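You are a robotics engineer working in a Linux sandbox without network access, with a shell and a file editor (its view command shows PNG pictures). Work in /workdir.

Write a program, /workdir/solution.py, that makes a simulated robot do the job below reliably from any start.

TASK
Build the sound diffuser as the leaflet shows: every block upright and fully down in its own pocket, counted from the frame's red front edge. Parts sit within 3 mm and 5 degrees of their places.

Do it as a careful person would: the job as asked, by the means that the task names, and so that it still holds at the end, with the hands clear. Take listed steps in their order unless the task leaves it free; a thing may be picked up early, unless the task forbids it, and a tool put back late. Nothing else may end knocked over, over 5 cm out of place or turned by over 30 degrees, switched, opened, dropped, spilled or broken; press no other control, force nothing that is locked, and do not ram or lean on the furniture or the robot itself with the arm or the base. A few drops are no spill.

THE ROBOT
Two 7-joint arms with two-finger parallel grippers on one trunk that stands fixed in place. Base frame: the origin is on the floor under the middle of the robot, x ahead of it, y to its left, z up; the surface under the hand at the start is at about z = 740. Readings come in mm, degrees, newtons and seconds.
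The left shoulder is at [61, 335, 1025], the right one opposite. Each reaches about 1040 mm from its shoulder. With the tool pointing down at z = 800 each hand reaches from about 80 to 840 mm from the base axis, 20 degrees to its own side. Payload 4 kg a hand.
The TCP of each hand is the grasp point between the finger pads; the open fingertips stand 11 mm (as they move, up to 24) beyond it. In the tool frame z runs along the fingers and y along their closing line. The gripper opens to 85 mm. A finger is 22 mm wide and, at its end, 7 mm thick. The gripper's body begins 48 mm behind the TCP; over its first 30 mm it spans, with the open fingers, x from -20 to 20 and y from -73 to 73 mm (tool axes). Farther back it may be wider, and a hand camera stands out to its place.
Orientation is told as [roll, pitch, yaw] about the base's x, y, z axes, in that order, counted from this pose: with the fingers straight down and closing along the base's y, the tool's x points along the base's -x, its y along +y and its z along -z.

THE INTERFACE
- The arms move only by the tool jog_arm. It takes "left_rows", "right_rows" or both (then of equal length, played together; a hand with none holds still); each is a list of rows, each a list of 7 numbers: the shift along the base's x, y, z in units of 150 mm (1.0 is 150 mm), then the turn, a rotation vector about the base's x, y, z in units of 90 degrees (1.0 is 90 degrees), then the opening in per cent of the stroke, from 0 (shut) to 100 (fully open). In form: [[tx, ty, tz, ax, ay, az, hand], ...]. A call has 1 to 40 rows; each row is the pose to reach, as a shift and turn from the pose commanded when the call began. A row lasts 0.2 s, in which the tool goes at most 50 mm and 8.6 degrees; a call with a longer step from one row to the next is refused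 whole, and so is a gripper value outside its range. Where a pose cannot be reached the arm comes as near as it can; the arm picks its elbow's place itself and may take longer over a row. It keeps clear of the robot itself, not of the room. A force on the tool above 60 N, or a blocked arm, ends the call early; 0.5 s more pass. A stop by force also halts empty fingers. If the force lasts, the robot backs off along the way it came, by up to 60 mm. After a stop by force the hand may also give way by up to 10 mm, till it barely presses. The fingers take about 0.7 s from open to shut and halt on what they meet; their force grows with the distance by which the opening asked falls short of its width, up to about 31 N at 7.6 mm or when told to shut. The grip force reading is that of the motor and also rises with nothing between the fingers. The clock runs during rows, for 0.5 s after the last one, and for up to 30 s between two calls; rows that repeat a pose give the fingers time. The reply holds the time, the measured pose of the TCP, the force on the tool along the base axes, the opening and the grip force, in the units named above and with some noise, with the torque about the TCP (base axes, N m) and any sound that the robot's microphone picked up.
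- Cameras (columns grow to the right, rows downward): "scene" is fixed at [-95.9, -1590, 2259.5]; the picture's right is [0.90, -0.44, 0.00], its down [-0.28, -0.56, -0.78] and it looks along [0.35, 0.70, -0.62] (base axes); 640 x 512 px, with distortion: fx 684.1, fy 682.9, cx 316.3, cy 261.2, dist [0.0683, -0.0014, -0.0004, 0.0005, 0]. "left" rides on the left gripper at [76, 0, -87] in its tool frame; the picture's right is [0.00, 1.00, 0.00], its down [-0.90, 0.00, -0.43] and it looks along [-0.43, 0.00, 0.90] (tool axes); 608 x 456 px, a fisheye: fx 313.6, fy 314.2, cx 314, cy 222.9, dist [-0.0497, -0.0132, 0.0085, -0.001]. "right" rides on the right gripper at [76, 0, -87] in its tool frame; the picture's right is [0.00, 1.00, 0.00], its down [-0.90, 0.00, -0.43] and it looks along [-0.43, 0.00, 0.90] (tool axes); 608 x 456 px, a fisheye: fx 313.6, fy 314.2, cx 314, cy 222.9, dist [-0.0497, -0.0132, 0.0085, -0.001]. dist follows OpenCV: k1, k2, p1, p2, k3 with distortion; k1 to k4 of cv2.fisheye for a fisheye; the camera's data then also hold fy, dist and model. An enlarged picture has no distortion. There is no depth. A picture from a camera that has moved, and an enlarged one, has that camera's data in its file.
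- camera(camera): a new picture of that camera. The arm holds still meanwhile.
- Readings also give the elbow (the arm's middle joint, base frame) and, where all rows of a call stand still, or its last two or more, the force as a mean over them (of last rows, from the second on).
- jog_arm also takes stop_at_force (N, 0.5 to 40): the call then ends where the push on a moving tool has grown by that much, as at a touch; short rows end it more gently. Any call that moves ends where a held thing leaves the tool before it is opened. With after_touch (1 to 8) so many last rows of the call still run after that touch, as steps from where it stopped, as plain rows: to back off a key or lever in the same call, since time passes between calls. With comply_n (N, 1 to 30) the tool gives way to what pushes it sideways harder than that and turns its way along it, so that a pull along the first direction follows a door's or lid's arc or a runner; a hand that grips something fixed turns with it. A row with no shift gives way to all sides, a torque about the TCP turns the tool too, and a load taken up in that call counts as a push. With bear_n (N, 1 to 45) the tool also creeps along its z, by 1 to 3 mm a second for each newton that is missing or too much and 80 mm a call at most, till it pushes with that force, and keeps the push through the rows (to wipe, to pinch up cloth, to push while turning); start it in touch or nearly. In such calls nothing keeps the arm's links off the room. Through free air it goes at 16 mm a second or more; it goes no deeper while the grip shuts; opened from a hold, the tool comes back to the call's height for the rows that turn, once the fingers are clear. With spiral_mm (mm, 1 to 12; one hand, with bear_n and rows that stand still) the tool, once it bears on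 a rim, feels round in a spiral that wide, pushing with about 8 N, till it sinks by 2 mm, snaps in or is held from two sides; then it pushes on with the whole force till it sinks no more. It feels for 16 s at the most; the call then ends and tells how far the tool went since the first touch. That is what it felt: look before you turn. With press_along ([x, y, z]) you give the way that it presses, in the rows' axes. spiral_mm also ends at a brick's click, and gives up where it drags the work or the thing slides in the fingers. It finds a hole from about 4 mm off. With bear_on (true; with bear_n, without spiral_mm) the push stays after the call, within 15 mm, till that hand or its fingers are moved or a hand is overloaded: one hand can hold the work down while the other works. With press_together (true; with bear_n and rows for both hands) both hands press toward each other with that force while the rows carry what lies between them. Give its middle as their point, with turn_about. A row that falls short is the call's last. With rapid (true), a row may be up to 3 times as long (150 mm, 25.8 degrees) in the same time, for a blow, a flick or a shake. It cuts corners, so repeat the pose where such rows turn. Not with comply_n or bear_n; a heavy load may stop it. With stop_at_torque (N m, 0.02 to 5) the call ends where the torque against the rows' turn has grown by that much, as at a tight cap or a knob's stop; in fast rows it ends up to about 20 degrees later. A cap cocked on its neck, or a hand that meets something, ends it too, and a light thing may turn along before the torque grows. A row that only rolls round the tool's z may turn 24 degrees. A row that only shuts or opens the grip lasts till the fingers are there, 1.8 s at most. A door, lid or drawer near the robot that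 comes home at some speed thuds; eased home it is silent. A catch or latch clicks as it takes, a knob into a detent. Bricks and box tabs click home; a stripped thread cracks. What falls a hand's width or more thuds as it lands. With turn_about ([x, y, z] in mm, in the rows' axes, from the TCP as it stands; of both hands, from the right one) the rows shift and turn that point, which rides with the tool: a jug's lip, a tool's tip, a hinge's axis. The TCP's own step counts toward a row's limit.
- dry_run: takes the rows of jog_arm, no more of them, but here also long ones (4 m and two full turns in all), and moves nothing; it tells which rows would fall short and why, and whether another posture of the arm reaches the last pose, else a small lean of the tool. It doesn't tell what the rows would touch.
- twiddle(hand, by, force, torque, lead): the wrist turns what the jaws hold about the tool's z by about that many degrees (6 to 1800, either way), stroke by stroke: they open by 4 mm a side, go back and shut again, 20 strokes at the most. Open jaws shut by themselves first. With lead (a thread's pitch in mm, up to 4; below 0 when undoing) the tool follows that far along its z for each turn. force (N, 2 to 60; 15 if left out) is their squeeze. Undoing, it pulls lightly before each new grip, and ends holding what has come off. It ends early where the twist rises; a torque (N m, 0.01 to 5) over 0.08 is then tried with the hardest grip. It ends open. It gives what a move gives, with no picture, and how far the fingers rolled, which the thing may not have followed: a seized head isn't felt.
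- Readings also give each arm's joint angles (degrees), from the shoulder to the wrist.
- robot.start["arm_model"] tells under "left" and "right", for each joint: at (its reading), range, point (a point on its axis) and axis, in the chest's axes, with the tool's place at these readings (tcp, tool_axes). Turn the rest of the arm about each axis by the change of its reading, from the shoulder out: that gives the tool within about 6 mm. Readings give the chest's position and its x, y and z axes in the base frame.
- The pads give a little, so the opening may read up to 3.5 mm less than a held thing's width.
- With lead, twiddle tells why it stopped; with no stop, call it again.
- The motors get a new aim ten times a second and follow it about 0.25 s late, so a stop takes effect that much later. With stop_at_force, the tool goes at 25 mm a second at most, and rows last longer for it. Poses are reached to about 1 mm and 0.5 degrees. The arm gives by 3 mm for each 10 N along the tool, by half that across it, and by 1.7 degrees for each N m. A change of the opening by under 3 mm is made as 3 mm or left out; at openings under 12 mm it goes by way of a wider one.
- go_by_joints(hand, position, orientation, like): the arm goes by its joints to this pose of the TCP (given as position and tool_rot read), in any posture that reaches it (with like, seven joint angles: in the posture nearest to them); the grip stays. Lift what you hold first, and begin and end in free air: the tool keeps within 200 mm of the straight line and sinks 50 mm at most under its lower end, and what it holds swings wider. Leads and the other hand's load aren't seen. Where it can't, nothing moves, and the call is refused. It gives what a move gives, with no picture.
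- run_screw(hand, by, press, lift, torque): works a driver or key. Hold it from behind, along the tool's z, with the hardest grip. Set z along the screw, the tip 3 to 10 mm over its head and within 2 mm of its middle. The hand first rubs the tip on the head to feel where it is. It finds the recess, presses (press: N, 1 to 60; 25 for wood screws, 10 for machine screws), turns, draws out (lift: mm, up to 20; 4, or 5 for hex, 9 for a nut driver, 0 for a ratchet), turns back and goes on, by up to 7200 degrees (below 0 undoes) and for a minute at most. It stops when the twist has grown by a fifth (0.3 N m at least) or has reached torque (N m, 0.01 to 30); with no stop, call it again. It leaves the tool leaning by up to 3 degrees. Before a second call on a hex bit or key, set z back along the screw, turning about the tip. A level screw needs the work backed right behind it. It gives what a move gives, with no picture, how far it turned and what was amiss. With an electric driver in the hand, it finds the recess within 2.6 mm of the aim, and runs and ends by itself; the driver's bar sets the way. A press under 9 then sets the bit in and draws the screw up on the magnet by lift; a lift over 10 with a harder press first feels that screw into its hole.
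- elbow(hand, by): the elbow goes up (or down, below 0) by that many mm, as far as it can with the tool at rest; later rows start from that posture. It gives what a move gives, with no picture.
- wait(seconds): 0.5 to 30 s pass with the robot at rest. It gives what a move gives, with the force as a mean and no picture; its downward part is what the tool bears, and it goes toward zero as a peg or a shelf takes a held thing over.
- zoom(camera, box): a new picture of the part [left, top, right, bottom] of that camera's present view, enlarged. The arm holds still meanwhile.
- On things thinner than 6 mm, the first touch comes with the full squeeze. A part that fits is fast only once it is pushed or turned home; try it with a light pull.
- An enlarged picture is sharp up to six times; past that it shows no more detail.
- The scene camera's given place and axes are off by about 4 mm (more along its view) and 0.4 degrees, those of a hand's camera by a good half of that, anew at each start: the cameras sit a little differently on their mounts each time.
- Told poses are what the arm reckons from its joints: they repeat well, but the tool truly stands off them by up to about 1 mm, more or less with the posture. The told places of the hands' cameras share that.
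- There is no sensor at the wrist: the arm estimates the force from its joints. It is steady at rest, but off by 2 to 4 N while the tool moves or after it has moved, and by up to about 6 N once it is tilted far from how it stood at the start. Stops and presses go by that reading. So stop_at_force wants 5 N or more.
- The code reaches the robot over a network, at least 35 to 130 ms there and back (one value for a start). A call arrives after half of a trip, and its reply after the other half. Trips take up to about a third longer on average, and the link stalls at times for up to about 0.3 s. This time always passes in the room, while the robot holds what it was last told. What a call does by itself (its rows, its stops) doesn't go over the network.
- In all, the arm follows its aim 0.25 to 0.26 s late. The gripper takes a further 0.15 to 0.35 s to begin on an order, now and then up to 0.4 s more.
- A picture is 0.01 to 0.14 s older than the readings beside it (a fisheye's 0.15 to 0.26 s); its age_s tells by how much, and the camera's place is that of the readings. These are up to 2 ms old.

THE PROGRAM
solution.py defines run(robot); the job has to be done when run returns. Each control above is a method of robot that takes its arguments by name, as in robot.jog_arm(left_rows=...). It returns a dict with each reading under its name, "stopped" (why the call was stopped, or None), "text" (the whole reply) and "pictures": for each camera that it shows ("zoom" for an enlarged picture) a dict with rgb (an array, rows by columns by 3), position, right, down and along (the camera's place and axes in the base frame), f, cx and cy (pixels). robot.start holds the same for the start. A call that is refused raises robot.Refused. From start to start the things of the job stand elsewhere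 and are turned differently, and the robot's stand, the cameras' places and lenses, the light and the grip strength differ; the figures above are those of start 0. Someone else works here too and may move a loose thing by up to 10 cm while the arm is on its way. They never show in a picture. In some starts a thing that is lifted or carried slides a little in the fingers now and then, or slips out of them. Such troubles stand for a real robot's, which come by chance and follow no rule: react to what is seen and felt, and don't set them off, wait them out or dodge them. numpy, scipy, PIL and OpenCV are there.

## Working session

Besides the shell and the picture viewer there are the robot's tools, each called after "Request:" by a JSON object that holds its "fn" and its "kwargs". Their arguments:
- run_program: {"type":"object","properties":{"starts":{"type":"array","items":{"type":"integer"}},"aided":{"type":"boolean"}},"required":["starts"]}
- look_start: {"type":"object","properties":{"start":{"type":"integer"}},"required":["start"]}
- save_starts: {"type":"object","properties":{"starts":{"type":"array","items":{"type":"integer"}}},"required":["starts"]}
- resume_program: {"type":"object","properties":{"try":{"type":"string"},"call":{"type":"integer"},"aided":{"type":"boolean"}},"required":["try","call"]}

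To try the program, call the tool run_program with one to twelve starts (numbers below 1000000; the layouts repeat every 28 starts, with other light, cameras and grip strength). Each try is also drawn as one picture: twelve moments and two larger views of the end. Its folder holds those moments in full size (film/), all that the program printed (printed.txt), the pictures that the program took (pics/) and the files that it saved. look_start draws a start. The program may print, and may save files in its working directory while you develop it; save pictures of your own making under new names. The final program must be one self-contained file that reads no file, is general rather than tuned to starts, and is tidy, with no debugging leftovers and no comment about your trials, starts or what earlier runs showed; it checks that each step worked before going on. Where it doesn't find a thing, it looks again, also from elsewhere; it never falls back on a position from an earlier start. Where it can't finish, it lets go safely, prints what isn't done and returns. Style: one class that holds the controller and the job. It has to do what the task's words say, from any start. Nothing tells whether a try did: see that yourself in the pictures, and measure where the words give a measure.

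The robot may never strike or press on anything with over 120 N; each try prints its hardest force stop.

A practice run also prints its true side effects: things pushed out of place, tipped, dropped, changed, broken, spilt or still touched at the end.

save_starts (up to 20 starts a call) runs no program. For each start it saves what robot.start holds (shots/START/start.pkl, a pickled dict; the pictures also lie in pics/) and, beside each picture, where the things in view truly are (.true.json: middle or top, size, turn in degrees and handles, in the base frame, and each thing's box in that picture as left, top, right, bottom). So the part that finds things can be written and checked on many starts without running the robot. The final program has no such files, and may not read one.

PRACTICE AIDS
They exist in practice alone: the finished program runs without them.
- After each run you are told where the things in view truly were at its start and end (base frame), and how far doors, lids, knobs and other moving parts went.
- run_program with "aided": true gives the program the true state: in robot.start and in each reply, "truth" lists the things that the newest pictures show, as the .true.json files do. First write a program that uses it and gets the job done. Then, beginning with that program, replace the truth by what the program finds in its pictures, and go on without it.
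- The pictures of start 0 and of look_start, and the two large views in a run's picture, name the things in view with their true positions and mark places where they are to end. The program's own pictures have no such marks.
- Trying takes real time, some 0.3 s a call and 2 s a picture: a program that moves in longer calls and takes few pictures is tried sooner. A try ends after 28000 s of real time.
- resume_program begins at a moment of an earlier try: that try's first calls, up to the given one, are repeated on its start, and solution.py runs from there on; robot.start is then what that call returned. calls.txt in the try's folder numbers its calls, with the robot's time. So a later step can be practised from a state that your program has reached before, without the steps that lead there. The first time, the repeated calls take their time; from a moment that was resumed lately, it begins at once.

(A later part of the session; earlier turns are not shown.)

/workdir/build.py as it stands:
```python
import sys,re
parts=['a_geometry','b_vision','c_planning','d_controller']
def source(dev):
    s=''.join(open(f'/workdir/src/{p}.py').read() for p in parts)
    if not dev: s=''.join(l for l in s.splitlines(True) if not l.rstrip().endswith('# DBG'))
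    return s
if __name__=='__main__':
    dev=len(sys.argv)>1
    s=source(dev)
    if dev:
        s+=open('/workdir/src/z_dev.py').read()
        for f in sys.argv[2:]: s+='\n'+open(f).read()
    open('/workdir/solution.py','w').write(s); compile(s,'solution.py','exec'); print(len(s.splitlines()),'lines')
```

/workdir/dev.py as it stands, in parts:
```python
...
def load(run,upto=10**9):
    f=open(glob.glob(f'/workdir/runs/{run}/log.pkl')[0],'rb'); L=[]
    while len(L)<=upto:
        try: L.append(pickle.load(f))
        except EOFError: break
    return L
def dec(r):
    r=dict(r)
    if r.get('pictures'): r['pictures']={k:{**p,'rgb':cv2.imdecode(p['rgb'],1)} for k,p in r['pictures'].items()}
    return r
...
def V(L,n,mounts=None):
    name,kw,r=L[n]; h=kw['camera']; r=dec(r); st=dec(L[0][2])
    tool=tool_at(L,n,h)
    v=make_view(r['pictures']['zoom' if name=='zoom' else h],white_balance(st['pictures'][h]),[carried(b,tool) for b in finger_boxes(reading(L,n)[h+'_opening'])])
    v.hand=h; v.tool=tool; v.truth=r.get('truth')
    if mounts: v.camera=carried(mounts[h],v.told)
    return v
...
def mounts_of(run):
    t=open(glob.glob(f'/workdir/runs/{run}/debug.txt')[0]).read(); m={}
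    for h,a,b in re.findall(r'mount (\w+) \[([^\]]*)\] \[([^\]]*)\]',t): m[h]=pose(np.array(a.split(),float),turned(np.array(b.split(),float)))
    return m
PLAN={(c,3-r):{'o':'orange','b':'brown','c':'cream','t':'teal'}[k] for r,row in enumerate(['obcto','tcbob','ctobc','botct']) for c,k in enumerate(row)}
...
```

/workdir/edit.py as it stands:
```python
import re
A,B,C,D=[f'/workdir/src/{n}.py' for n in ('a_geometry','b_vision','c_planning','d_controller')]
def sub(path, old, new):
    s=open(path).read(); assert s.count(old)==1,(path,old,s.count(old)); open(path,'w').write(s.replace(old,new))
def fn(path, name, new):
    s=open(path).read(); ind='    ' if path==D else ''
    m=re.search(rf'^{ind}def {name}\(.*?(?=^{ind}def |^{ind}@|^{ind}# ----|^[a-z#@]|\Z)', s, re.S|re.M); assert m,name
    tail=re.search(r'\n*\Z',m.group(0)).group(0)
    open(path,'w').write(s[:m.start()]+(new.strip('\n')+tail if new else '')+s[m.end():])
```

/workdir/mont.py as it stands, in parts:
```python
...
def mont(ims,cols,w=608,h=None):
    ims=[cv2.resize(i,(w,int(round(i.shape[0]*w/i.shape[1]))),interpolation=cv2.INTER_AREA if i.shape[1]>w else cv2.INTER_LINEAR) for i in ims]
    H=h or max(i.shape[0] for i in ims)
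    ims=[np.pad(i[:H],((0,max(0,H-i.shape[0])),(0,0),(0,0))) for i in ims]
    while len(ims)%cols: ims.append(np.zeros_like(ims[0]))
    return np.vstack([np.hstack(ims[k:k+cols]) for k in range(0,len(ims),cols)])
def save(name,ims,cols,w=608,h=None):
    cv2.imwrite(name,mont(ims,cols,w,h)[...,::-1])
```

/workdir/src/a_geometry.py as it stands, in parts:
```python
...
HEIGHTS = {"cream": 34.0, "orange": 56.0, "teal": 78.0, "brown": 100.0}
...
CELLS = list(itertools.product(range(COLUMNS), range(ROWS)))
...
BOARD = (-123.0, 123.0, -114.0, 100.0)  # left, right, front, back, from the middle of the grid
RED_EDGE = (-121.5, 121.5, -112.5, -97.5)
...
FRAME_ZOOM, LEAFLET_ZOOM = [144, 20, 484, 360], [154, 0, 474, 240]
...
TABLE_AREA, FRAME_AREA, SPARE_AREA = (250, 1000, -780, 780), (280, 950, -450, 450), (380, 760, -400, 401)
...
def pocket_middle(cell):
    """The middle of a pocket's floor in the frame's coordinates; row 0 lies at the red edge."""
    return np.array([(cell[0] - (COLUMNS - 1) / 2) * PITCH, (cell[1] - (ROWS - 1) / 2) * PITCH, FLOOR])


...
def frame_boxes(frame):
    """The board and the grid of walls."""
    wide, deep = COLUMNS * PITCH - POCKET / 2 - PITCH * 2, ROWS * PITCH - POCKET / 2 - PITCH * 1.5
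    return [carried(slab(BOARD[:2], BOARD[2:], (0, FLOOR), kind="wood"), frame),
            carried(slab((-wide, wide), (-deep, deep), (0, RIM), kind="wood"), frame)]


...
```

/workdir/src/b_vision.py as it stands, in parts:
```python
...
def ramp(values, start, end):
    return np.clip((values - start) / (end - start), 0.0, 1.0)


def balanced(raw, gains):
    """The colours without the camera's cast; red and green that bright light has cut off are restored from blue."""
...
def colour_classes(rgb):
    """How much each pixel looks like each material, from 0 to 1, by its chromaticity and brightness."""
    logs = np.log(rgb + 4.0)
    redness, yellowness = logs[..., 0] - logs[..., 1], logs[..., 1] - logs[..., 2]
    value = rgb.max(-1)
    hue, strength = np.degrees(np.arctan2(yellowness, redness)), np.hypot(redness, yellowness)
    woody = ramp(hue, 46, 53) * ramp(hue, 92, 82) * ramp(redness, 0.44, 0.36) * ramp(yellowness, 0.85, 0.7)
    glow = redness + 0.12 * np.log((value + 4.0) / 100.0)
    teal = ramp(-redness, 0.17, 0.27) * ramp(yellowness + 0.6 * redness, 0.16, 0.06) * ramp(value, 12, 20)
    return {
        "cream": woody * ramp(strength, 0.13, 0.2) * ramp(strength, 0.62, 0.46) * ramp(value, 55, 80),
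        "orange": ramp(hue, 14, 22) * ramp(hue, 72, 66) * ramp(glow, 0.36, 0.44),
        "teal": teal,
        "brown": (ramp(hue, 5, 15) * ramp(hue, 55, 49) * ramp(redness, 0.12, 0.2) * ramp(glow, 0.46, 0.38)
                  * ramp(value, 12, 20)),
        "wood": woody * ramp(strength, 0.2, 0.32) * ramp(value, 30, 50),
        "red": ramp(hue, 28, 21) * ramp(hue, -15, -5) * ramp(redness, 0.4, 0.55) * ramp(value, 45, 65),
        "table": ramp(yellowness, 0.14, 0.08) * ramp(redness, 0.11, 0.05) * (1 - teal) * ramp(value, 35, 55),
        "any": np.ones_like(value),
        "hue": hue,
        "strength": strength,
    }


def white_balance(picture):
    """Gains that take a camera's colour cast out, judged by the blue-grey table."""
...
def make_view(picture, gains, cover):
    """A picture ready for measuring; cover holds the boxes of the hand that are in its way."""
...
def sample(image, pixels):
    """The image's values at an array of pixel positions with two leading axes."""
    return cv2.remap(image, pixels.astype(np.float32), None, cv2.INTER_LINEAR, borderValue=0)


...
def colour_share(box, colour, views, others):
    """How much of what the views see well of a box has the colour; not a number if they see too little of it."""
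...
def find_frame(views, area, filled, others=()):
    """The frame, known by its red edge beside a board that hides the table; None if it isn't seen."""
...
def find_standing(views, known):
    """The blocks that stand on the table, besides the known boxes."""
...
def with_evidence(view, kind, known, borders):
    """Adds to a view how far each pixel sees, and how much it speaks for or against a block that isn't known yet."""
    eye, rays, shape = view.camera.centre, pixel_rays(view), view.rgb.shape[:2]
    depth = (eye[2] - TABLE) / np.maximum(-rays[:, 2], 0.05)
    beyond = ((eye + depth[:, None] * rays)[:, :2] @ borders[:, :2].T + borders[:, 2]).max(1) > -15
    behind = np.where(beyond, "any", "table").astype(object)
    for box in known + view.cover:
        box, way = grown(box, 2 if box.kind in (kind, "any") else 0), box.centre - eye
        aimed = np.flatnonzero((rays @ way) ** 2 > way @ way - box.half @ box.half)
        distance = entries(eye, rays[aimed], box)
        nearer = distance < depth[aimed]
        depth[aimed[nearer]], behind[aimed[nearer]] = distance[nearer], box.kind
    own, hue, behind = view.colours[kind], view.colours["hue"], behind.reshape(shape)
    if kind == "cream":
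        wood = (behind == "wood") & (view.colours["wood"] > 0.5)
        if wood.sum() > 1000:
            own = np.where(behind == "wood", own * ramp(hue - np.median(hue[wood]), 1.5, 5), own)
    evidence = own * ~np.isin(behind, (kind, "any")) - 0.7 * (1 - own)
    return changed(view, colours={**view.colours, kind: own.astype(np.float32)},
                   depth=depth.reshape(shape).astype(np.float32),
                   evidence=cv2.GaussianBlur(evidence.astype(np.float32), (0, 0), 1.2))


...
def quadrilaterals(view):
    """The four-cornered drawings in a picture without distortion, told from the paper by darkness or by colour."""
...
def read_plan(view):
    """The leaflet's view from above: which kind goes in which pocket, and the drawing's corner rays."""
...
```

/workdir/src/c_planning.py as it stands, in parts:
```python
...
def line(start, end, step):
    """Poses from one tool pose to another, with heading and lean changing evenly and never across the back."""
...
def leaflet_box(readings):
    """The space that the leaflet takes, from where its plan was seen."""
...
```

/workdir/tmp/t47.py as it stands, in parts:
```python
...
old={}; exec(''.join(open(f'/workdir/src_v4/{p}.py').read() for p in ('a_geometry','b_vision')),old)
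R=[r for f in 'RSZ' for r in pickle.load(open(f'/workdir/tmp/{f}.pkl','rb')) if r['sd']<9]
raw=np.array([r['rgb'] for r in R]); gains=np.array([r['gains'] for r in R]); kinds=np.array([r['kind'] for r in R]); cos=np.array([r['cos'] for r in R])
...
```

View /workdir/tmp/a.png

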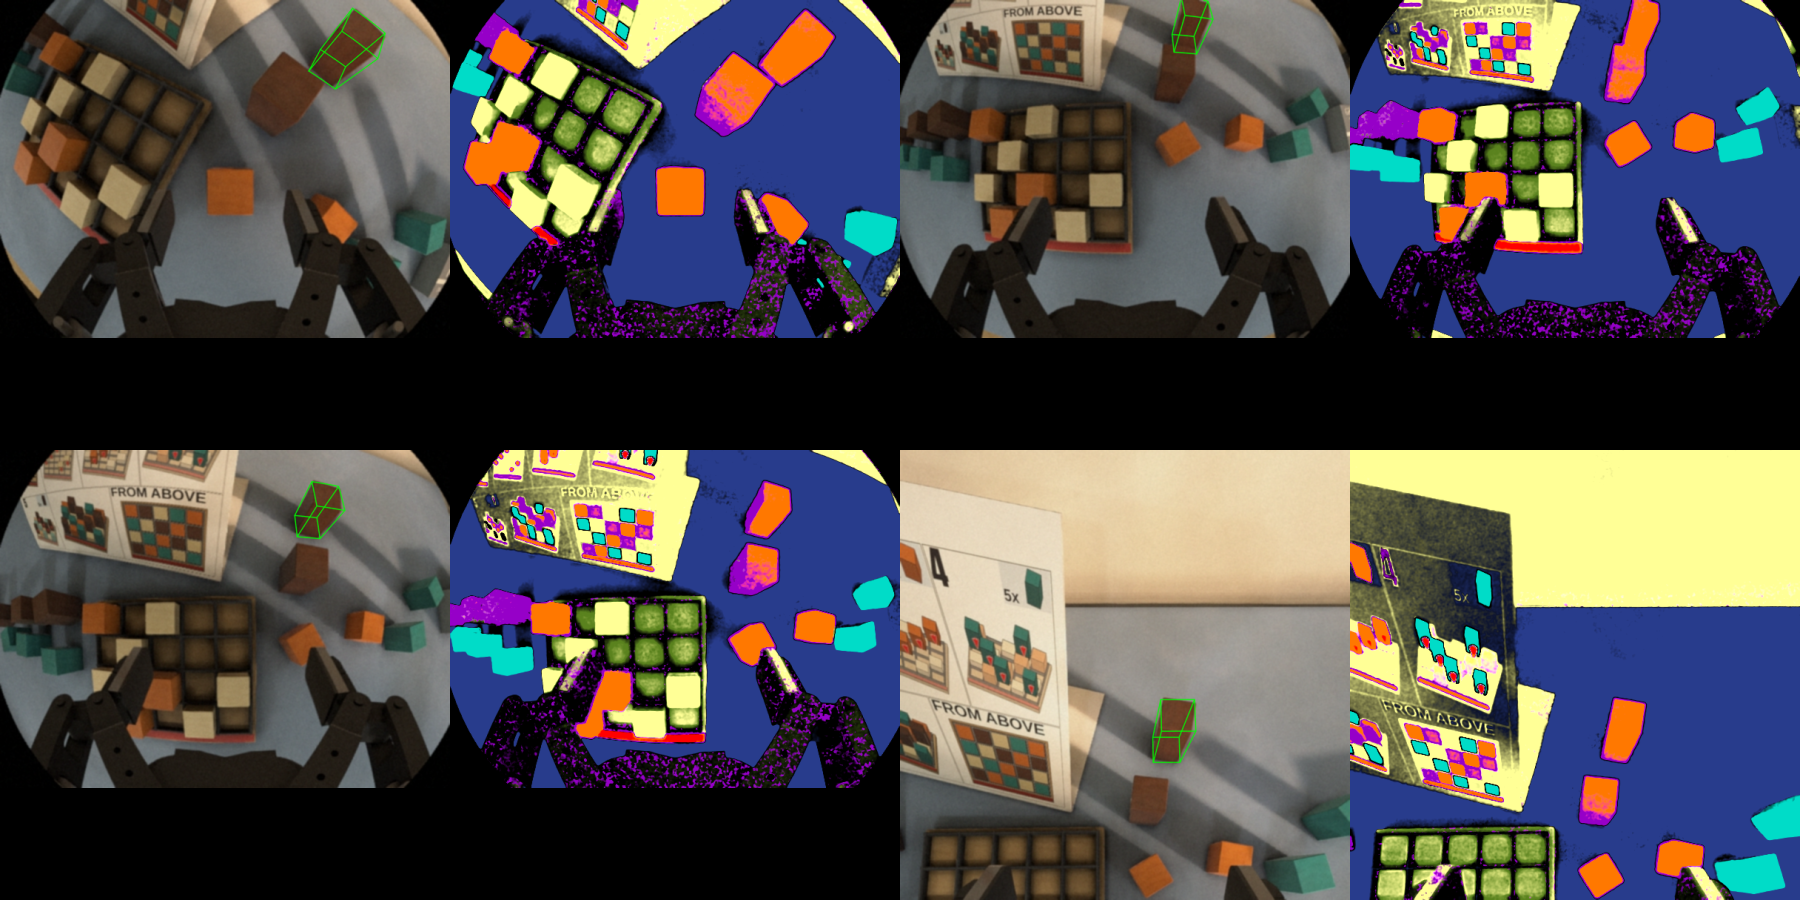

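```bash
cd /workdir; ls -lt tmp | head -40; ls runs | tr '\n' ' '; ls shots | tr '\n' ' '
```

```text
total 15304
-rw-r--r-- 1 agent agent 1609607 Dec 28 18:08 a.png
-rw-r--r-- 1 agent agent    1198 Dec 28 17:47 o1.txt
-rw-r--r-- 1 agent agent    1213 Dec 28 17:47 o2.txt
-rw-r--r-- 1 agent agent     508 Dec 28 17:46 t3.py
-rw-r--r-- 1 agent agent     493 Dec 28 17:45 t2.py
-rw-r--r-- 1 agent agent    1050 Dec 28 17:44 t1.py
-rw-r--r-- 1 agent agent    1219 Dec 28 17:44 insp.py
-rw-r--r-- 1 agent agent    1590 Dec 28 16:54 inject.py
-rw-r--r-- 1 agent agent     457 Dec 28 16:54 t54.py
-rw-r--r-- 1 agent agent     804 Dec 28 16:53 t53.py
-rw-r--r-- 1 agent agent    3456 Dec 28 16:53 e43.py
-rw-r--r-- 1 agent agent    1765 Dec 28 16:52 t52.py
-rw-r--r-- 1 agent agent  151410 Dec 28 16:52 O.pkl
-rw-r--r-- 1 agent agent    1593 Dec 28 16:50 t51.py
-rw-r--r-- 1 agent agent 1493720 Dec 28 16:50 b.png
-rw-r--r-- 1 agent agent  123884 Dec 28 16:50 P.pkl
-rw-r--r-- 1 agent agent     259 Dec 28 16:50 t50.py
-rw-r--r-- 1 agent agent     560 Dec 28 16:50 t46.py
-rw-r--r-- 1 agent agent    1670 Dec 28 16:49 t49.py
-rw-r--r-- 1 agent agent     454 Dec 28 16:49 t48.py
-rw-r--r-- 1 agent agent    1716 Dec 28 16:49 e42.py
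-rw-r--r-- 1 agent agent     902 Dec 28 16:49 t47.py
-rw-r--r-- 1 agent agent    2152 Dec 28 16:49 e41.py
-rw-r--r-- 1 agent agent  164046 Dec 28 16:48 G.pkl
-rw-r--r-- 1 agent agent  678177 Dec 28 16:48 Z.pkl
-rw-r--r-- 1 agent agent    1757 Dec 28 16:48 t45.py
-rw-r--r-- 1 agent agent     597 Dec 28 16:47 t44.py
-rw-r--r-- 1 agent agent    1537 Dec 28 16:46 t43.py
-rw-r--r-- 1 agent agent 4096229 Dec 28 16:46 R.pkl
-rw-r--r-- 1 agent agent    3123 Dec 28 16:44 t42.py
-rw-r--r-- 1 agent agent  420151 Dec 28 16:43 S.pkl
-rw-r--r-- 1 agent agent    2610 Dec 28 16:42 t41.py
-rw-r--r-- 1 agent agent     417 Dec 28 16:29 t40.py
-rw-r--r-- 1 agent agent     130 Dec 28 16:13 e40.py
-rw-r--r-- 1 agent agent     796 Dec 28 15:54 t32.py
-rw-r--r-- 1 agent agent    1730 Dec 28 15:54 e2.py
-rw-r--r-- 1 agent agent   20893 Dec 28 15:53 e1.py
-rw-r--r-- 1 agent agent     640 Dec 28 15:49 t30.py
-rw-r--r-- 1 agent agent    1442 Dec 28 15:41 probe_joints.py
002_start3 003_start1 003_start3 004_start2 005_start2 006_start2 007_start2 008_start2 009_start0 009_start1 009_start3 009_start4 010_start1 010_start4 010_start5 010_start6 011_start6 012_start10 012_start5 012_start6 012_start7 012_start8 012_start9 013_start1 013_start11 013_start12 013_start13 013_start28 013_start30 013_start31 013_start33 013_start34 013_start37 013_start4 013_start57 018_start12 018_start13 018_start145 018_start28 018_start31 018_start4 018_start69 018_start95 019_start112 019_start113 019_start114 019_start115 019_start116 019_start117 019_start118 019_start119 019_start120 019_start121 019_start122 019_start123 0 1 10 11 112 113 114 115 116 117 118 119 12 120 121 122 123 124 125 13 140 141 142 143 144 145 146 147 148 149 150 151 152 153 168 169 170 171 172 173 174 175 176 177 2 28 29 3 30 31 32 33 34 35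 36 37 38 39 4 40 41 5 56 57 58 59 6 60 61 62 63 64 65 66 67 68 69 7 8 84 85 86 87 88 89 9 90 91 92 93 94 95 96 97 
```

```bash
cd /workdir; cat tmp/t41.py; echo ----; cat tmp/t42.py; echo ----; cat tmp/t43.py
```

```text
exec(open('/workdir/dev.py').read())
import json
S=[];ims=[]
def faces(v,raw,blocks,others,tag):
    for b in blocks:
        rest=[grown(o,4) for o in blocks+others if o is not b]+[grown(c,6) for c in v.cover]
        for axis,side in itertools.product(range(3),(-1,1)):
            c=facing(b,v.camera.centre,axis,side)
            if c<0.3: continue
            half=np.where(np.arange(3)==axis,0,np.maximum(b.half-9,0))
            P=skin(pose(b.centre+side*b.half[axis]*b.axes[:,axis],b.axes,half=half),5)
            ok=in_picture(v,P,10)&~hidden(P,v.camera.centre,rest)
            if ok.mean()<0.6 or np.linalg.norm(b.centre-v.camera.centre)>520: continue
            px=sample(raw,project(v,P[ok])[None])[0]
            S.append(dict(kind=b.kind,top=axis==2,cos=c,rgb=np.median(px,0),sd=px.std(0).max(),gains=v.gains,tag=tag,px=project(v,P[ok]).mean(0)))
for s in sorted(map(int,os.listdir('/workdir/shots'))):
    st=pickle.load(open(f'/workdir/shots/{s}/start.pkl','rb'))
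    for h in HANDS:
        p=st['pictures'][h]; g=white_balance(p)
        tool=pose(st[h+'_position'],Rotation.from_euler('xyz',st[h+'_tool_rot'],degrees=True).as_matrix()@TOOL_AT_ZERO)
        v=make_view(p,g,[carried(b,tool) for b in finger_boxes(85)]); v.gains=g
        T=json.load(open(f'/workdir/shots/{s}/pics/000_{h}.true.json'))['things']
        blocks=[true_block(t) for t in T if 'block' in t['name']]
        raw=cv2.GaussianBlur(p['rgb'].astype(np.float32),(0,0),0.7)
        faces(v,raw,blocks,[],(s,h))
        G=table_grid((380,800,-500,500),30).reshape(-1,3)
        fr=[pose(t['centre'],turned(UP*t['yaw']),half=np.array(t['size'])/2) for t in T if 'frame' in t['name']]
        ok=in_picture(v,G,20)&~hidden(G,v.camera.centre,[grown(o,8) for o in blocks+fr+v.cover])
        px=sample(raw,project(v,G[ok])[None])[0]
        lg=np.log(px+4); px=px[(lg[:,0]-lg[:,2]<0.25)&(lg[:,1]-lg[:,0]<0.2)]
        if len(px)>10:
            px=px[np.argsort(px[:,1])]
            for q in (0.05,0.5,0.97): S.append(dict(kind='table',top=True,cos=1,rgb=px[int(q*len(px))],sd=0,gains=g,tag=(s,h),px=None))
            ims.append((px[int(0.9*len(px)),1],s,h))
pickle.dump(S,open('/workdir/tmp/S.pkl','wb')); print(len(S))
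ims.sort(); print([(int(a),s,h[0]) for a,s,h in ims[:8]],[(int(a),s,h[0]) for a,s,h in ims[-14:]]); print(np.percentile([a for a,_,_ in ims],[10,25,50,75,90]))
T=[]
for a,s,h in ims[:4]+ims[-8:]:
    im=pickle.load(open(f'/workdir/shots/{s}/start.pkl','rb'))['pictures'][h]['rgb'].copy(); cv2.putText(im,f'{s}{h[0]}',(8,24),0,0.8,(255,255,0),2); T.append(im)
mont.save('/workdir/tmp/a.png',T,4,400)
----
exec(open('/workdir/dev.py').read())
from multiprocessing import Pool
def one(d):
    run=os.path.basename(d); S=[]
    L=load(run+'/../'+run if False else run+'_'*0,400) if False else None
    f=open(d+'/log.pkl','rb'); L=[]
    while len(L)<600:
        try: L.append(pickle.load(f))
        except EOFError: break
    t=open(d+'/debug.txt').read(); M={}
    for h,a,b in re.findall(r'mount (\w+) \[([^\]]*)\] \[([^\]]*)\]',t): M[h]=pose(np.array(a.split(),float),turned(np.array(b.split(),float)))
    st=dec(L[0][2]); G={h:white_balance(st['pictures'][h]) for h in HANDS}
    cams=[n for n,l in enumerate(L) if l[0]=='camera']
    views=[V(L,n,M) for n in cams[:8]]
    frame=find_frame(views,FRAME_AREA,{})
    browns=[b for b in find_standing(views,frame_boxes(frame)) if b.kind=='brown']
    first=int(re.search(r'\[(\d+)\]  look',t).group(1)) if '  look' in t else 1000
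    m=re.search(r'\n(\[\d+\])*\d+ brown',t); upto=max(map(int,re.findall(r'\[(\d+)\]',t[:m.start()]))) if m else 10000
    for n in cams:
        if n>upto: break
        v=V(L,n,M); raw=cv2.GaussianBlur(dec(L[n][2])['pictures'][v.hand]['rgb'].astype(np.float32),(0,0),0.7)
        T=v.truth if isinstance(v.truth,list) else v.truth['things']
        blocks=[true_block(x) for x in T if 'block' in x['name'] and 'brown' not in x['name'] and abs(x.get('tilt',0))<1]+browns
        def add(kind,P,rest,top,c,need=.6):
            ok=in_picture(v,P,10)&~hidden(P,v.camera.centre,rest)
            if ok.mean()<need or np.linalg.norm(P.mean(0)-v.camera.centre)>480: return
            px=sample(raw,project(v,P[ok])[None])[0]
            S.append(dict(kind=kind,top=top,cos=c,rgb=np.median(px,0),sd=px.std(0).max(),gains=G[v.hand],tag=(run,n),px=project(v,P[ok]).mean(0)))
        cov=[grown(c,6) for c in v.cover]; fb=frame_boxes(frame)
        for b in blocks:
            rest=[grown(o,4) for o in blocks if o is not b]+cov+fb
            for axis,side in itertools.product(range(3),(-1,1)):
                c=facing(b,v.camera.centre,axis,side)
                if c<0.3: continue
                half=np.where(np.arange(3)==axis,0,np.maximum(b.half-9,0))
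                add(b.kind,skin(pose(b.centre+side*b.half[axis]*b.axes[:,axis],b.axes,half=half),5),rest,axis==2,c)
        rest=[grown(o,6) for o in blocks]+cov
        for cell in CELLS[::3]:
            if v.camera.centre[2]-760>1.6*np.linalg.norm((carried(pose(pocket_middle(cell),np.eye(3)),frame).centre-v.camera.centre)[:2]):
                add('wood',skin(carried(pose(pocket_middle(cell),np.eye(3),half=np.array([8,8,0.])),frame),4),rest,True,1)
        for x in (-80,0,80): add('red',skin(carried(pose([x,-106,FLOOR],np.eye(3),half=np.array([15,1.5,0.])),frame),3),rest+[grown(fb[1],3)],True,1)
        for p in table_grid((380,800,-450,451),90).reshape(-1,3):
            add('table',skin(pose(p,np.eye(3),half=np.array([6,6,0.])),4),rest+[grown(o,6) for o in fb],True,1,1)
    return S
dirs=[d for d in glob.glob('/workdir/runs/01[23]_*')]
with Pool(4) as p: R=sum(p.map(one,dirs),[])
pickle.dump(R,open('/workdir/tmp/R.pkl','wb')); print(len(R),Counter(r['kind'] for r in R))
----
exec(open('/workdir/dev.py').read())
R=[r for r in pickle.load(open('/workdir/tmp/R.pkl','rb'))+pickle.load(open('/workdir/tmp/S.pkl','rb')) if r['sd']<9]
COL={'cream':(255,255,150),'orange':(255,120,0),'teal':(0,220,200),'brown':(200,80,255),'red':(255,0,0),'table':(80,110,255),'wood':(90,200,30)}
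def plot(fx,fy,xr,yr,title,W=520):
    im=np.zeros((W,W,3),np.uint8)
    for t in np.linspace(0,1,6):
        cv2.line(im,(int(t*(W-1)),0),(int(t*(W-1)),W),(50,50,50)); cv2.line(im,(0,int(t*(W-1))),(W,int(t*(W-1))),(50,50,50))
        cv2.putText(im,f'{xr[0]+t*(xr[1]-xr[0]):.3g}',(int(t*(W-35)),W-4),0,.4,(200,200,200)); cv2.putText(im,f'{yr[0]+t*(yr[1]-yr[0]):.3g}',(0,int((1-t)*(W-25))+10),0,.4,(200,200,200))
    for r,x,y in zip(R,fx,fy):
        cv2.circle(im,(int((x-xr[0])/(xr[1]-xr[0])*W),int(W-(y-yr[0])/(yr[1]-yr[0])*W)),1,COL[r['kind']],-1)
    cv2.putText(im,title,(60,14),0,.5,(255,255,255)); return im
raw=np.array([r['rgb'] for r in R]); gains=np.array([r['gains'] for r in R]); kinds=np.array([r['kind'] for r in R])
if __name__=='__main__':
    rgb=raw*gains; lg=np.log(rgb+4); re_,ye=lg[:,0]-lg[:,1],lg[:,1]-lg[:,2]; val=raw.max(1)
    T=[plot(re_,ye,(-1,1.5),(-.25,1.0),'redness/yellowness'),plot(val,re_,(0,260),(-.25,1.25),'value/redness'),plot(val,ye,(0,260),(-.25,1.0),'value/yellowness'),
       plot(raw[:,0],raw[:,1],(0,260),(0,260),'R/G raw'),plot(raw[:,1],raw[:,2],(0,260),(0,260),'G/B raw'),plot(val,np.degrees(np.arctan2(ye,re_)),(0,260),(-10,115),'value/hue')]
    mont.save('/workdir/tmp/a.png',T,3,520)
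```

```bash
cd /workdir; cp tmp/R.pkl tmp/R_old.pkl; sed -e "s#runs/01\[23\]_\*#runs/01[89]_*#; s#tmp/R.pkl#tmp/R2.pkl#; s#Pool(4)#Pool(2)#; s#while len(L)<600#while len(L)<420#" tmp/t42.py > tmp/t42b.py; time python3 tmp/t42b.py 2>&1 | tail -3
cat > tmp/t4.py <<'E'
exec(open('/workdir/dev.py').read())
R=[r for f in ('R','R2','S') for r in pickle.load(open(f'/workdir/tmp/{f}.pkl','rb')) if r['sd']<9]
COL={'cream':(255,255,150),'orange':(255,120,0),'teal':(0,220,200),'brown':(200,80,255),'red':(255,0,0),'table':(80,110,255),'wood':(90,200,30)}
def plot(fx,fy,xr,yr,title,W=600,keep=None):
    im=np.zeros((W,W,3),np.uint8)
    for t in np.linspace(0,1,6):
        cv2.line(im,(int(t*(W-1)),0),(int(t*(W-1)),W),(50,50,50)); cv2.line(im,(0,int(t*(W-1))),(W,int(t*(W-1))),(50,50,50))
        cv2.putText(im,f'{xr[0]+t*(xr[1]-xr[0]):.3g}',(int(t*(W-35)),W-4),0,.4,(200,200,200)); cv2.putText(im,f'{yr[0]+t*(yr[1]-yr[0]):.3g}',(0,int((1-t)*(W-25))+10),0,.4,(200,200,200))
    for i in np.random.default_rng(0).permutation(len(R)):
        if keep is None or R[i]['kind'] in keep:
            cv2.circle(im,(int((fx[i]-xr[0])/(xr[1]-xr[0])*W),int(W-(fy[i]-yr[0])/(yr[1]-yr[0])*W)),1,COL[R[i]['kind']],-1)
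    cv2.putText(im,title,(60,14),0,.5,(255,255,255)); return im
raw=np.array([r['rgb'] for r in R]); gains=np.array([r['gains'] for r in R]); kinds=np.array([r['kind'] for r in R])
rgb=balanced(raw,gains); lg=np.log(rgb+4); re_,ye=lg[:,0]-lg[:,1],lg[:,1]-lg[:,2]; val=rgb.max(1); hue=np.degrees(np.arctan2(ye,re_)); st=np.hypot(re_,ye)
if __name__=='__main__':
    K=('orange','brown','wood','cream','red')
    T=[plot(re_,ye,(0,1.0),(0,1.25),'redness/yellowness',keep=K),plot(val,re_,(0,300),(0,1.0),'value/redness',keep=K),plot(val,ye,(0,300),(0,1.25),'value/yellowness',keep=K),
       plot(val,hue,(0,300),(0,100),'value/hue',keep=K),plot(val,st,(0,300),(0,1.5),'value/strength',keep=K),plot(st,hue,(0,1.5),(0,100),'strength/hue',keep=K)]
    mont.save('/workdir/tmp/a.png',T,3,600)
E
python3 tmp/t4.py
```

```text
20471 Counter({'table': 6102, 'brown': 3117, 'cream': 3111, 'orange': 3068, 'teal': 2938, 'wood': 1311, 'red': 824})
real	2m59.922s
user	5m20.529s
sys	0m1.227s
```

View /workdir/tmp/a.png

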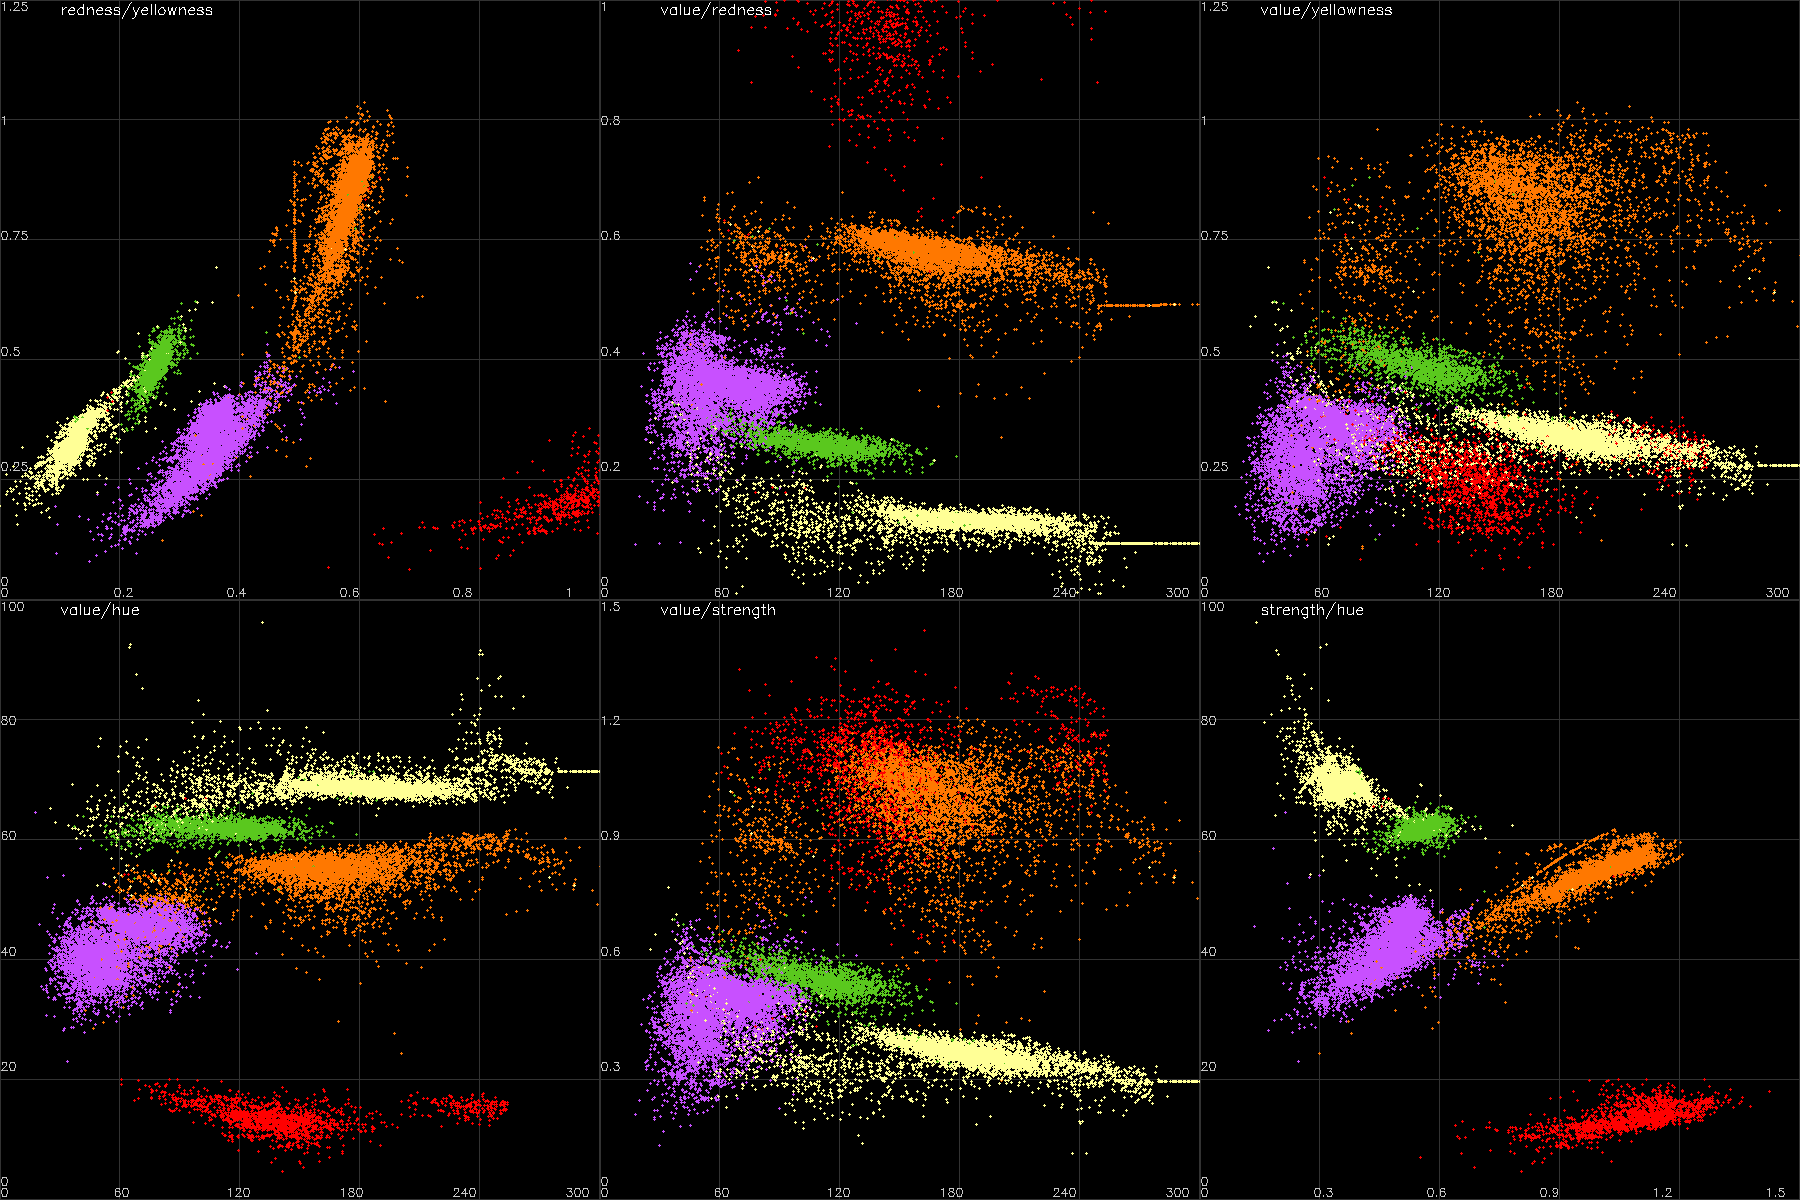

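```bash
cd /workdir; cat > tmp/t5.py <<'E'
__name__='x'; exec(open('/workdir/tmp/t4.py').read())
from scipy.optimize import minimize
m=np.isin(kinds,('orange','brown')); y=(kinds[m]=='orange')*2-1
lv=np.log((val+4)/100)
for name,X in (('re,ye,lv',np.c_[re_,ye,lv][m]),('ye,lv',np.c_[ye,lv][m]),('st,lv',np.c_[st,lv][m])):
    X1=np.c_[X,np.ones(len(X))]
    w=minimize(lambda w:np.log1p(np.exp(-y*(X1@w))).sum()+1e-3*w@w,np.zeros(X1.shape[1])).x
    print(name,w/abs(w[X.shape[1]-2]),abs(w[X.shape[1]-2]),'err',(np.sign(X1@w)!=y).sum(),len(y))
for k in (0.1,0.15,0.2):
    g=ye+k*lv
    print(k,'brown hi',np.percentile(g[kinds=='brown'],[50,95,99,99.7,100]),'orange lo',np.percentile(g[kinds=='orange'],[0,.3,1,3,10,50]))
g=ye+0.15*lv
for kk,sel in (('brown',g>0.44),('orange',g<0.46)):
    print(kk,Counter((r['tag'][0],r['top']) for r,s in zip(R,sel) if s and r['kind']==kk).most_common(8))
E
python3 tmp/t5.py
```

```text
re,ye,lv [ 0.51  1.    0.22 -0.69] 20.58781864751957 err 88 10094
ye,lv [ 1.    0.16 -0.45] 30.505487743576374 err 89 10094
st,lv [ 1.    0.18 -0.64] 26.896784892597097 err 88 10094
0.1 brown hi [0.29 0.38 0.41 0.44 0.49] orange lo [0.09 0.26 0.38 0.51 0.66 0.88]
0.15 brown hi [0.27 0.37 0.4  0.43 0.5 ] orange lo [0.08 0.24 0.37 0.51 0.67 0.9 ]
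0.2 brown hi [0.25 0.36 0.4  0.44 0.5 ] orange lo [0.04 0.22 0.36 0.51 0.67 0.93]
brown [(('019_start121', True), 7), (('019_start121', False), 5), (('018_start12', False), 1)]
orange [(('018_start69', False), 12), (('013_start13', False), 6), (('018_start13', False), 6), (('019_start115', False), 6), (('013_start31', False), 4), (('019_start116', True), 4), (('019_start116', False), 4), (('018_start31', False), 3)]
```

```bash
cd /workdir; cat > tmp/t6.py <<'E'
exec(open('/workdir/dev.py').read())
Z=[]
for d in sorted(glob.glob('runs/01[2389]_*')):
    run=os.path.basename(d); L=load(run,90); m=mounts_of(run)
    for n,(name,kw,r) in enumerate(L):
        if name=='zoom' and kw['box']==LEAFLET_ZOOM:
            h=kw['camera']; Z.append((run,n,r['pictures']['zoom'],white_balance(dec(L[0][2])['pictures'][h])))
pickle.dump(Z,open('tmp/Z2.pkl','wb')); print(len(Z))
E
python3 tmp/t6.py; cat > tmp/t7.py <<'E'
exec(open('/workdir/dev.py').read())
Z=pickle.load(open('tmp/Z2.pkl','rb'))
left, right, front, back = BOARD
board = np.float32([[left, front], [left, back], [right, back], [right, front]])
patch = np.stack(np.meshgrid(*[np.linspace(-12, 12, 5)] * 2), -1).reshape(-1, 2)
spots = np.array([pocket_middle(cell)[:2] + patch for cell in CELLS])
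edge = np.column_stack([np.linspace(-110, 110, 25), np.full(25, np.mean(RED_EDGE[2:]))])[None]
K=np.array([PLAN[c] for c in CELLS]); seen=set(); out=[]
for run,n,p,g in Z:
    v=make_view({**p,'rgb':cv2.imdecode(p['rgb'],1)},g,[]); best=None
    for quad, quarter in itertools.product(quadrilaterals(v), range(4)):
        M=cv2.getPerspectiveTransform(board,np.roll(quad,quarter,axis=0)); px=cv2.perspectiveTransform(spots,M)
        s=sample(v.colours['teal'],px).mean(1); s=s[K=='teal'].mean()-s[K!='teal'].mean()
        red=sample(v.colours["red"], cv2.perspectiveTransform(edge, M)).mean()
        if best is None or s+red>best[0]+best[1]: best=(s,red,np.median(sample(v.rgb,px),1))
    if best and best[0]>0.7:
        c=best[2]; l=np.log(c+4); f=np.c_[l[:,0]-l[:,1],l[:,1]-l[:,2],c.max(1)]; out.append(f)
        if run not in seen: seen.add(run); print(run[:3],run[9:].ljust(3),f'{best[1]:.2f}',*[f"{k[0]} {f[K==k,0].mean():.2f} {f[K==k,1].mean():.2f} {f[K==k,2].min():3.0f}-{f[K==k,2].max():3.0f} |" for k in HEIGHTS])
    else: print(run,n,'no quad',best and best[:2])
E
python3 tmp/t7.py
```

```text
96
012 10  1.00 c 0.12 0.36 188-210 | o 0.58 0.72 169-196 | t -0.58 0.16 110-125 | b 0.34 0.27  79- 96 |
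012 5   1.00 c 0.10 0.32 215-233 | o 0.55 0.68 199-234 | t -0.58 0.13 128-150 | b 0.33 0.25 101-118 |
012 6   1.00 c 0.11 0.36 159-168 | o 0.59 0.71 143-157 | t -0.60 0.15  92-103 | b 0.34 0.27  66- 73 |
012 7   1.00 c 0.12 0.36 137-163 | o 0.59 0.73 130-152 | t -0.60 0.15  75- 94 | b 0.35 0.28  59- 72 |
012 8   1.00 c 0.14 0.38 118-125 | o 0.61 0.78 105-123 | t -0.60 0.17  65- 72 | b 0.36 0.31  50- 54 |
012 9   1.00 c 0.12 0.36 125-148 | o 0.59 0.75 121-139 | t -0.59 0.15  71- 86 | b 0.36 0.29  58- 67 |
013 1   1.00 c 0.12 0.37 127-137 | o 0.59 0.75 118-140 | t -0.61 0.16  73- 85 | b 0.35 0.30  55- 60 |
013 11  1.00 c 0.15 0.41 126-156 | o 0.62 0.79 119-153 | t -0.58 0.20  69- 93 | b 0.38 0.33  55- 65 |
013 12  0.84 c 0.13 0.37 194-208 | o 0.59 0.77 116-192 | t -0.57 0.18 109-119 | b 0.38 0.30  55- 97 |
013_start12 51 no quad (np.float32(0.0), np.float32(0.34822938))
013_start12 55 no quad (np.float32(0.0), np.float32(0.39708576))
013 13  1.00 c 0.12 0.36 129-162 | o 0.59 0.73 121-150 | t -0.61 0.14  76- 92 | b 0.35 0.25  61- 73 |
013_start13 47 no quad (np.float32(0.0), np.float32(0.48185468))
013 28  0.99 c 0.12 0.37 175-204 | o 0.58 0.77 174-189 | t -0.59 0.17  90-122 | b 0.36 0.30  83- 92 |
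013 30  1.00 c 0.13 0.38 142-148 | o 0.60 0.75 125-146 | t -0.60 0.16  81- 86 | b 0.35 0.30  56- 65 |
013 31  1.00 c 0.13 0.38 145-153 | o 0.61 0.74 135-144 | t -0.59 0.16  82- 88 | b 0.36 0.29  62- 67 |
013 33  1.00 c 0.12 0.37 178-198 | o 0.58 0.73 158-201 | t -0.58 0.16  99-126 | b 0.35 0.29  78- 97 |
013 34  1.00 c 0.13 0.38 142-153 | o 0.60 0.76 134-144 | t -0.58 0.17  82- 95 | b 0.36 0.30  63- 67 |
013 37  1.00 c 0.12 0.36 173-191 | o 0.58 0.73 163-179 | t -0.60 0.16  99-114 | b 0.34 0.28  79- 86 |
013 4   1.00 c 0.11 0.35 162-169 | o 0.58 0.72 150-169 | t -0.60 0.14  96-104 | b 0.34 0.27  69- 76 |
013_start4 46 no quad (np.float32(0.0), np.float32(0.29848653))
013_start4 48 no quad (np.float32(0.0), np.float32(0.10481113))
013 57  1.00 c 0.06 0.35 166-173 | o 0.53 0.73 154-172 | t -0.65 0.14 102-112 | b 0.30 0.28  74- 77 |
018 12  0.89 c 0.13 0.36 201-208 | o 0.59 0.77 134-196 | t -0.57 0.17 111-121 | b 0.38 0.29  63- 96 |
018 13  1.00 c 0.12 0.35 153-167 | o 0.59 0.72 133-154 | t -0.59 0.14  87- 96 | b 0.34 0.26  64- 74 |
018 145 0.98 c 0.10 0.34 205-257 | o 0.57 0.73 181-222 | t -0.59 0.15 121-166 | b 0.35 0.28  89-113 |
018 28  1.00 c 0.12 0.37 195-204 | o 0.58 0.76 175-188 | t -0.59 0.17 112-122 | b 0.35 0.29  84- 92 |
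018 31  1.00 c 0.13 0.38 139-150 | o 0.61 0.75 126-141 | t -0.59 0.16  78- 86 | b 0.36 0.29  57- 67 |
018 4   1.00 c 0.11 0.34 173-183 | o 0.57 0.71 159-171 | t -0.60 0.14 103-107 | b 0.34 0.26  74- 83 |
018 69  1.00 c 0.12 0.37 135-149 | o 0.60 0.75 119-137 | t -0.61 0.15  77- 86 | b 0.35 0.29  56- 65 |
018 95  0.83 c 0.13 0.40 141-174 | o 0.60 0.78 133-168 | t -0.58 0.19  79-104 | b 0.36 0.32  63- 76 |
019 112 0.98 c 0.13 0.37 144-166 | o 0.60 0.73 131-152 | t -0.58 0.18  76- 98 | b 0.35 0.28  65- 73 |
019 113 1.00 c 0.11 0.35 168-180 | o 0.58 0.71 148-168 | t -0.59 0.14  96-105 | b 0.34 0.27  75- 80 |
019 114 1.00 c 0.12 0.35 154-165 | o 0.58 0.71 138-148 | t -0.59 0.14  89- 93 | b 0.34 0.27  67- 74 |
019 115 1.00 c 0.13 0.38 145-162 | o 0.60 0.74 133-152 | t -0.58 0.16  81- 94 | b 0.36 0.29  62- 72 |
019 116 1.00 c 0.09 0.30 163-175 | o 0.55 0.64 154-165 | t -0.63 0.08  98-107 | b 0.31 0.21  71- 79 |
019 117 1.00 c 0.15 0.36 222-231 | o 0.61 0.84 212-217 | t -0.55 0.19 129-136 | b 0.44 0.35 107-110 |
019_start117 57 no quad (np.float32(0.0), np.float32(1.0))
019 118 1.00 c 0.12 0.36 180-200 | o 0.59 0.71 168-185 | t -0.57 0.15  99-117 | b 0.34 0.27  85- 89 |
019 119 1.00 c 0.12 0.37 150-162 | o 0.60 0.73 131-150 | t -0.58 0.16  85- 94 | b 0.35 0.29  59- 72 |
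019 120 1.00 c 0.13 0.38 113-135 | o 0.61 0.77  98-122 | t -0.60 0.16  64- 76 | b 0.36 0.30  46- 58 |
019 121 0.73 c 0.17 0.40 150-183 | o 0.64 0.80 135-176 | t -0.55 0.20  78-103 | b 0.42 0.34  63- 79 |
019_start121 46 no quad (np.float32(0.4386922), np.float32(0.35472703))
019 122 1.00 c 0.12 0.34 189-217 | o 0.57 0.67 174-201 | t -0.59 0.14 108-129 | b 0.33 0.24  83- 99 |
019 123 0.76 c 0.14 0.40 142-174 | o 0.60 0.75 129-170 | t -0.56 0.18  77-104 | b 0.36 0.31  61- 75 |
```

```bash
cd /workdir; python3 - <<'E'
from edit import *
sub(B,"glow = redness + 0.12 * np.log((value + 4.0) / 100.0)","glow = yellowness + 0.16 * np.log((value + 4.0) / 100.0)  # orange and brown overlap where the light leaves it open")
sub(B,'''"orange": ramp(hue, 14, 22) * ramp(hue, 72, 66) * ramp(glow, 0.36, 0.44),''','''"orange": ramp(hue, 22, 30) * ramp(hue, 72, 66) * ramp(redness, 0.3, 0.4) * ramp(glow, 0.36, 0.46),''')
sub(B,'''"brown": (ramp(hue, 5, 15) * ramp(hue, 55, 49) * ramp(redness, 0.12, 0.2) * ramp(glow, 0.46, 0.38)
                  * ramp(value, 12, 20)),''','''"brown": (ramp(hue, 15, 25) * ramp(hue, 56, 50) * ramp(redness, 0.12, 0.2) * ramp(glow, 0.58, 0.48)
                  * ramp(value, 12, 20)),''')
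sub(B,'''    evidence = own * ~np.isin(behind, (kind, "any")) - 0.7 * (1 - own)
''','''    explained = np.isin(behind, (kind, "any")) + sum(view.colours[other] * (behind == other) for other in HEIGHTS)
    evidence = own * np.maximum(1 - explained, 0) - 0.7 * (1 - own)
''')
E
cat > tmp/t8.py <<'E'
exec(open('/workdir/dev.py').read())
from multiprocessing import Pool
def dbg(*a): pass
def one(run):
    L=load(run,90); m=mounts_of(run)
    pl=[read_plan(V(L,n,m)) for n,(name,kw,r) in enumerate(L) if name=='zoom' and kw['box']==LEAFLET_ZOOM]
    views=[V(L,n,m) for n in [n for n,l in enumerate(L) if l[0]=='camera'][:8]]
    frame=find_frame(views,FRAME_AREA,{}); known=frame_boxes(frame)
    ok=[p for p in pl if p and p.plan==PLAN]
    if len(ok)>1: known+=[leaflet_box(ok)]
    B=find_standing(views,known); c=Counter(b.kind for b in B)
    sh=min((colour_share(b,b.kind,views,known+[o for o in B if o is not b]),b.kind) for b in B)
    return f"{run} {[None if not p else round(float(p.sureness),2) if p.plan==PLAN else 'WRONG' for p in pl]} {'' if list(c.values())==[5]*4 else dict(c)} minsup {min(b.support for b in B):.2f} share {sh[0]:.2f} {sh[1]}"
with Pool(2) as p:
    for s in p.imap(one,[os.path.basename(d) for d in sorted(glob.glob('runs/01[2389]_*'))]): print(s,flush=True)
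E
time python3 tmp/t8.py
```

```text
012_start10 [1.0, 1.0]  minsup 0.49 share 0.89 orange
012_start5 [1.0, 1.0]  minsup 0.72 share 0.85 orange
012_start6 [1.0, 1.0]  minsup 0.61 share 0.86 orange
012_start7 [1.0, 1.0]  minsup 0.70 share 0.90 orange
012_start8 [1.0, 1.0]  minsup 0.69 share 0.81 orange
012_start9 [1.0, 1.0]  minsup 0.69 share 0.88 orange
013_start1 [1.0, 1.0]  minsup 0.70 share 0.89 cream
013_start11 [1.0, 0.99]  minsup 0.63 share 0.88 brown
013_start12 [0.84, 1.0, 0.97, None, 1.0, None]  minsup 0.55 share 0.75 cream
013_start13 [1.0, None, 1.0]  minsup 0.64 share 0.87 orange
013_start28 [0.99, 1.0]  minsup 0.74 share 0.92 brown
013_start30 [1.0, 1.0]  minsup 0.64 share 0.82 orange
013_start31 [1.0, 1.0]  minsup 0.72 share 0.87 cream
013_start33 [1.0, 1.0]  minsup 0.70 share 0.86 orange
013_start34 [1.0, 1.0]  minsup 0.58 share 0.83 orange
013_start37 [1.0, 1.0]  minsup 0.75 share 0.90 orange
013_start4 [1.0, None, None, 0.26, 1.0]  minsup 0.70 share 0.73 orange
013_start57 [1.0, 1.0]  minsup 0.55 share 0.75 orange
018_start12 [0.89, 0.78]  minsup 0.55 share 0.77 cream
018_start13 [1.0, 1.0]  minsup 0.58 share 0.85 cream
018_start145 [0.98, 1.0]  minsup 0.72 share 0.85 orange
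018_start28 [1.0, 1.0] {'cream': 6, 'orange': 5, 'teal': 5, 'brown': 5} minsup 0.48 share 0.92 brown
018_start31 [1.0, 1.0]  minsup 0.61 share 0.87 cream
018_start4 [1.0, 1.0]  minsup 0.66 share 0.74 orange
018_start69 [1.0, 1.0]  minsup 0.62 share 0.82 cream
018_start95 [0.83, 0.93]  minsup 0.62 share 0.90 brown
019_start112 [0.91, 0.94]  minsup 0.64 share 0.82 cream
019_start113 [1.0, 1.0]  minsup 0.50 share 0.86 orange
019_start114 [1.0, 1.0]  minsup 0.66 share 0.81 orange
019_start115 [1.0, 1.0]  minsup 0.72 share 0.88 orange
019_start116 [1.0, 0.99] {'cream': 6, 'orange': 5, 'teal': 5, 'brown': 5} minsup 0.45 share 0.73 orange
019_start117 [0.87, 0.94, 0.84, None, 0.9, 0.89, 0.79, None]  minsup 0.67 share 0.86 orange
019_start118 [1.0, 0.99]  minsup 0.54 share 0.87 orange
019_start119 [1.0, 1.0]  minsup 0.70 share 0.90 orange
019_start120 [1.0, 1.0]  minsup 0.70 share 0.82 orange
019_start121 [0.73, 0.91, None, 0.97, 0.94, 0.96, 0.94, 0.98]  minsup 0.67 share 0.90 orange
019_start122 [1.0, 1.0]  minsup 0.65 share 0.89 orange
019_start123 [0.76, 0.86]  minsup 0.61 share 0.88 brown
real	2m10.574s
user	4m14.279s
sys	0m0.938s
```

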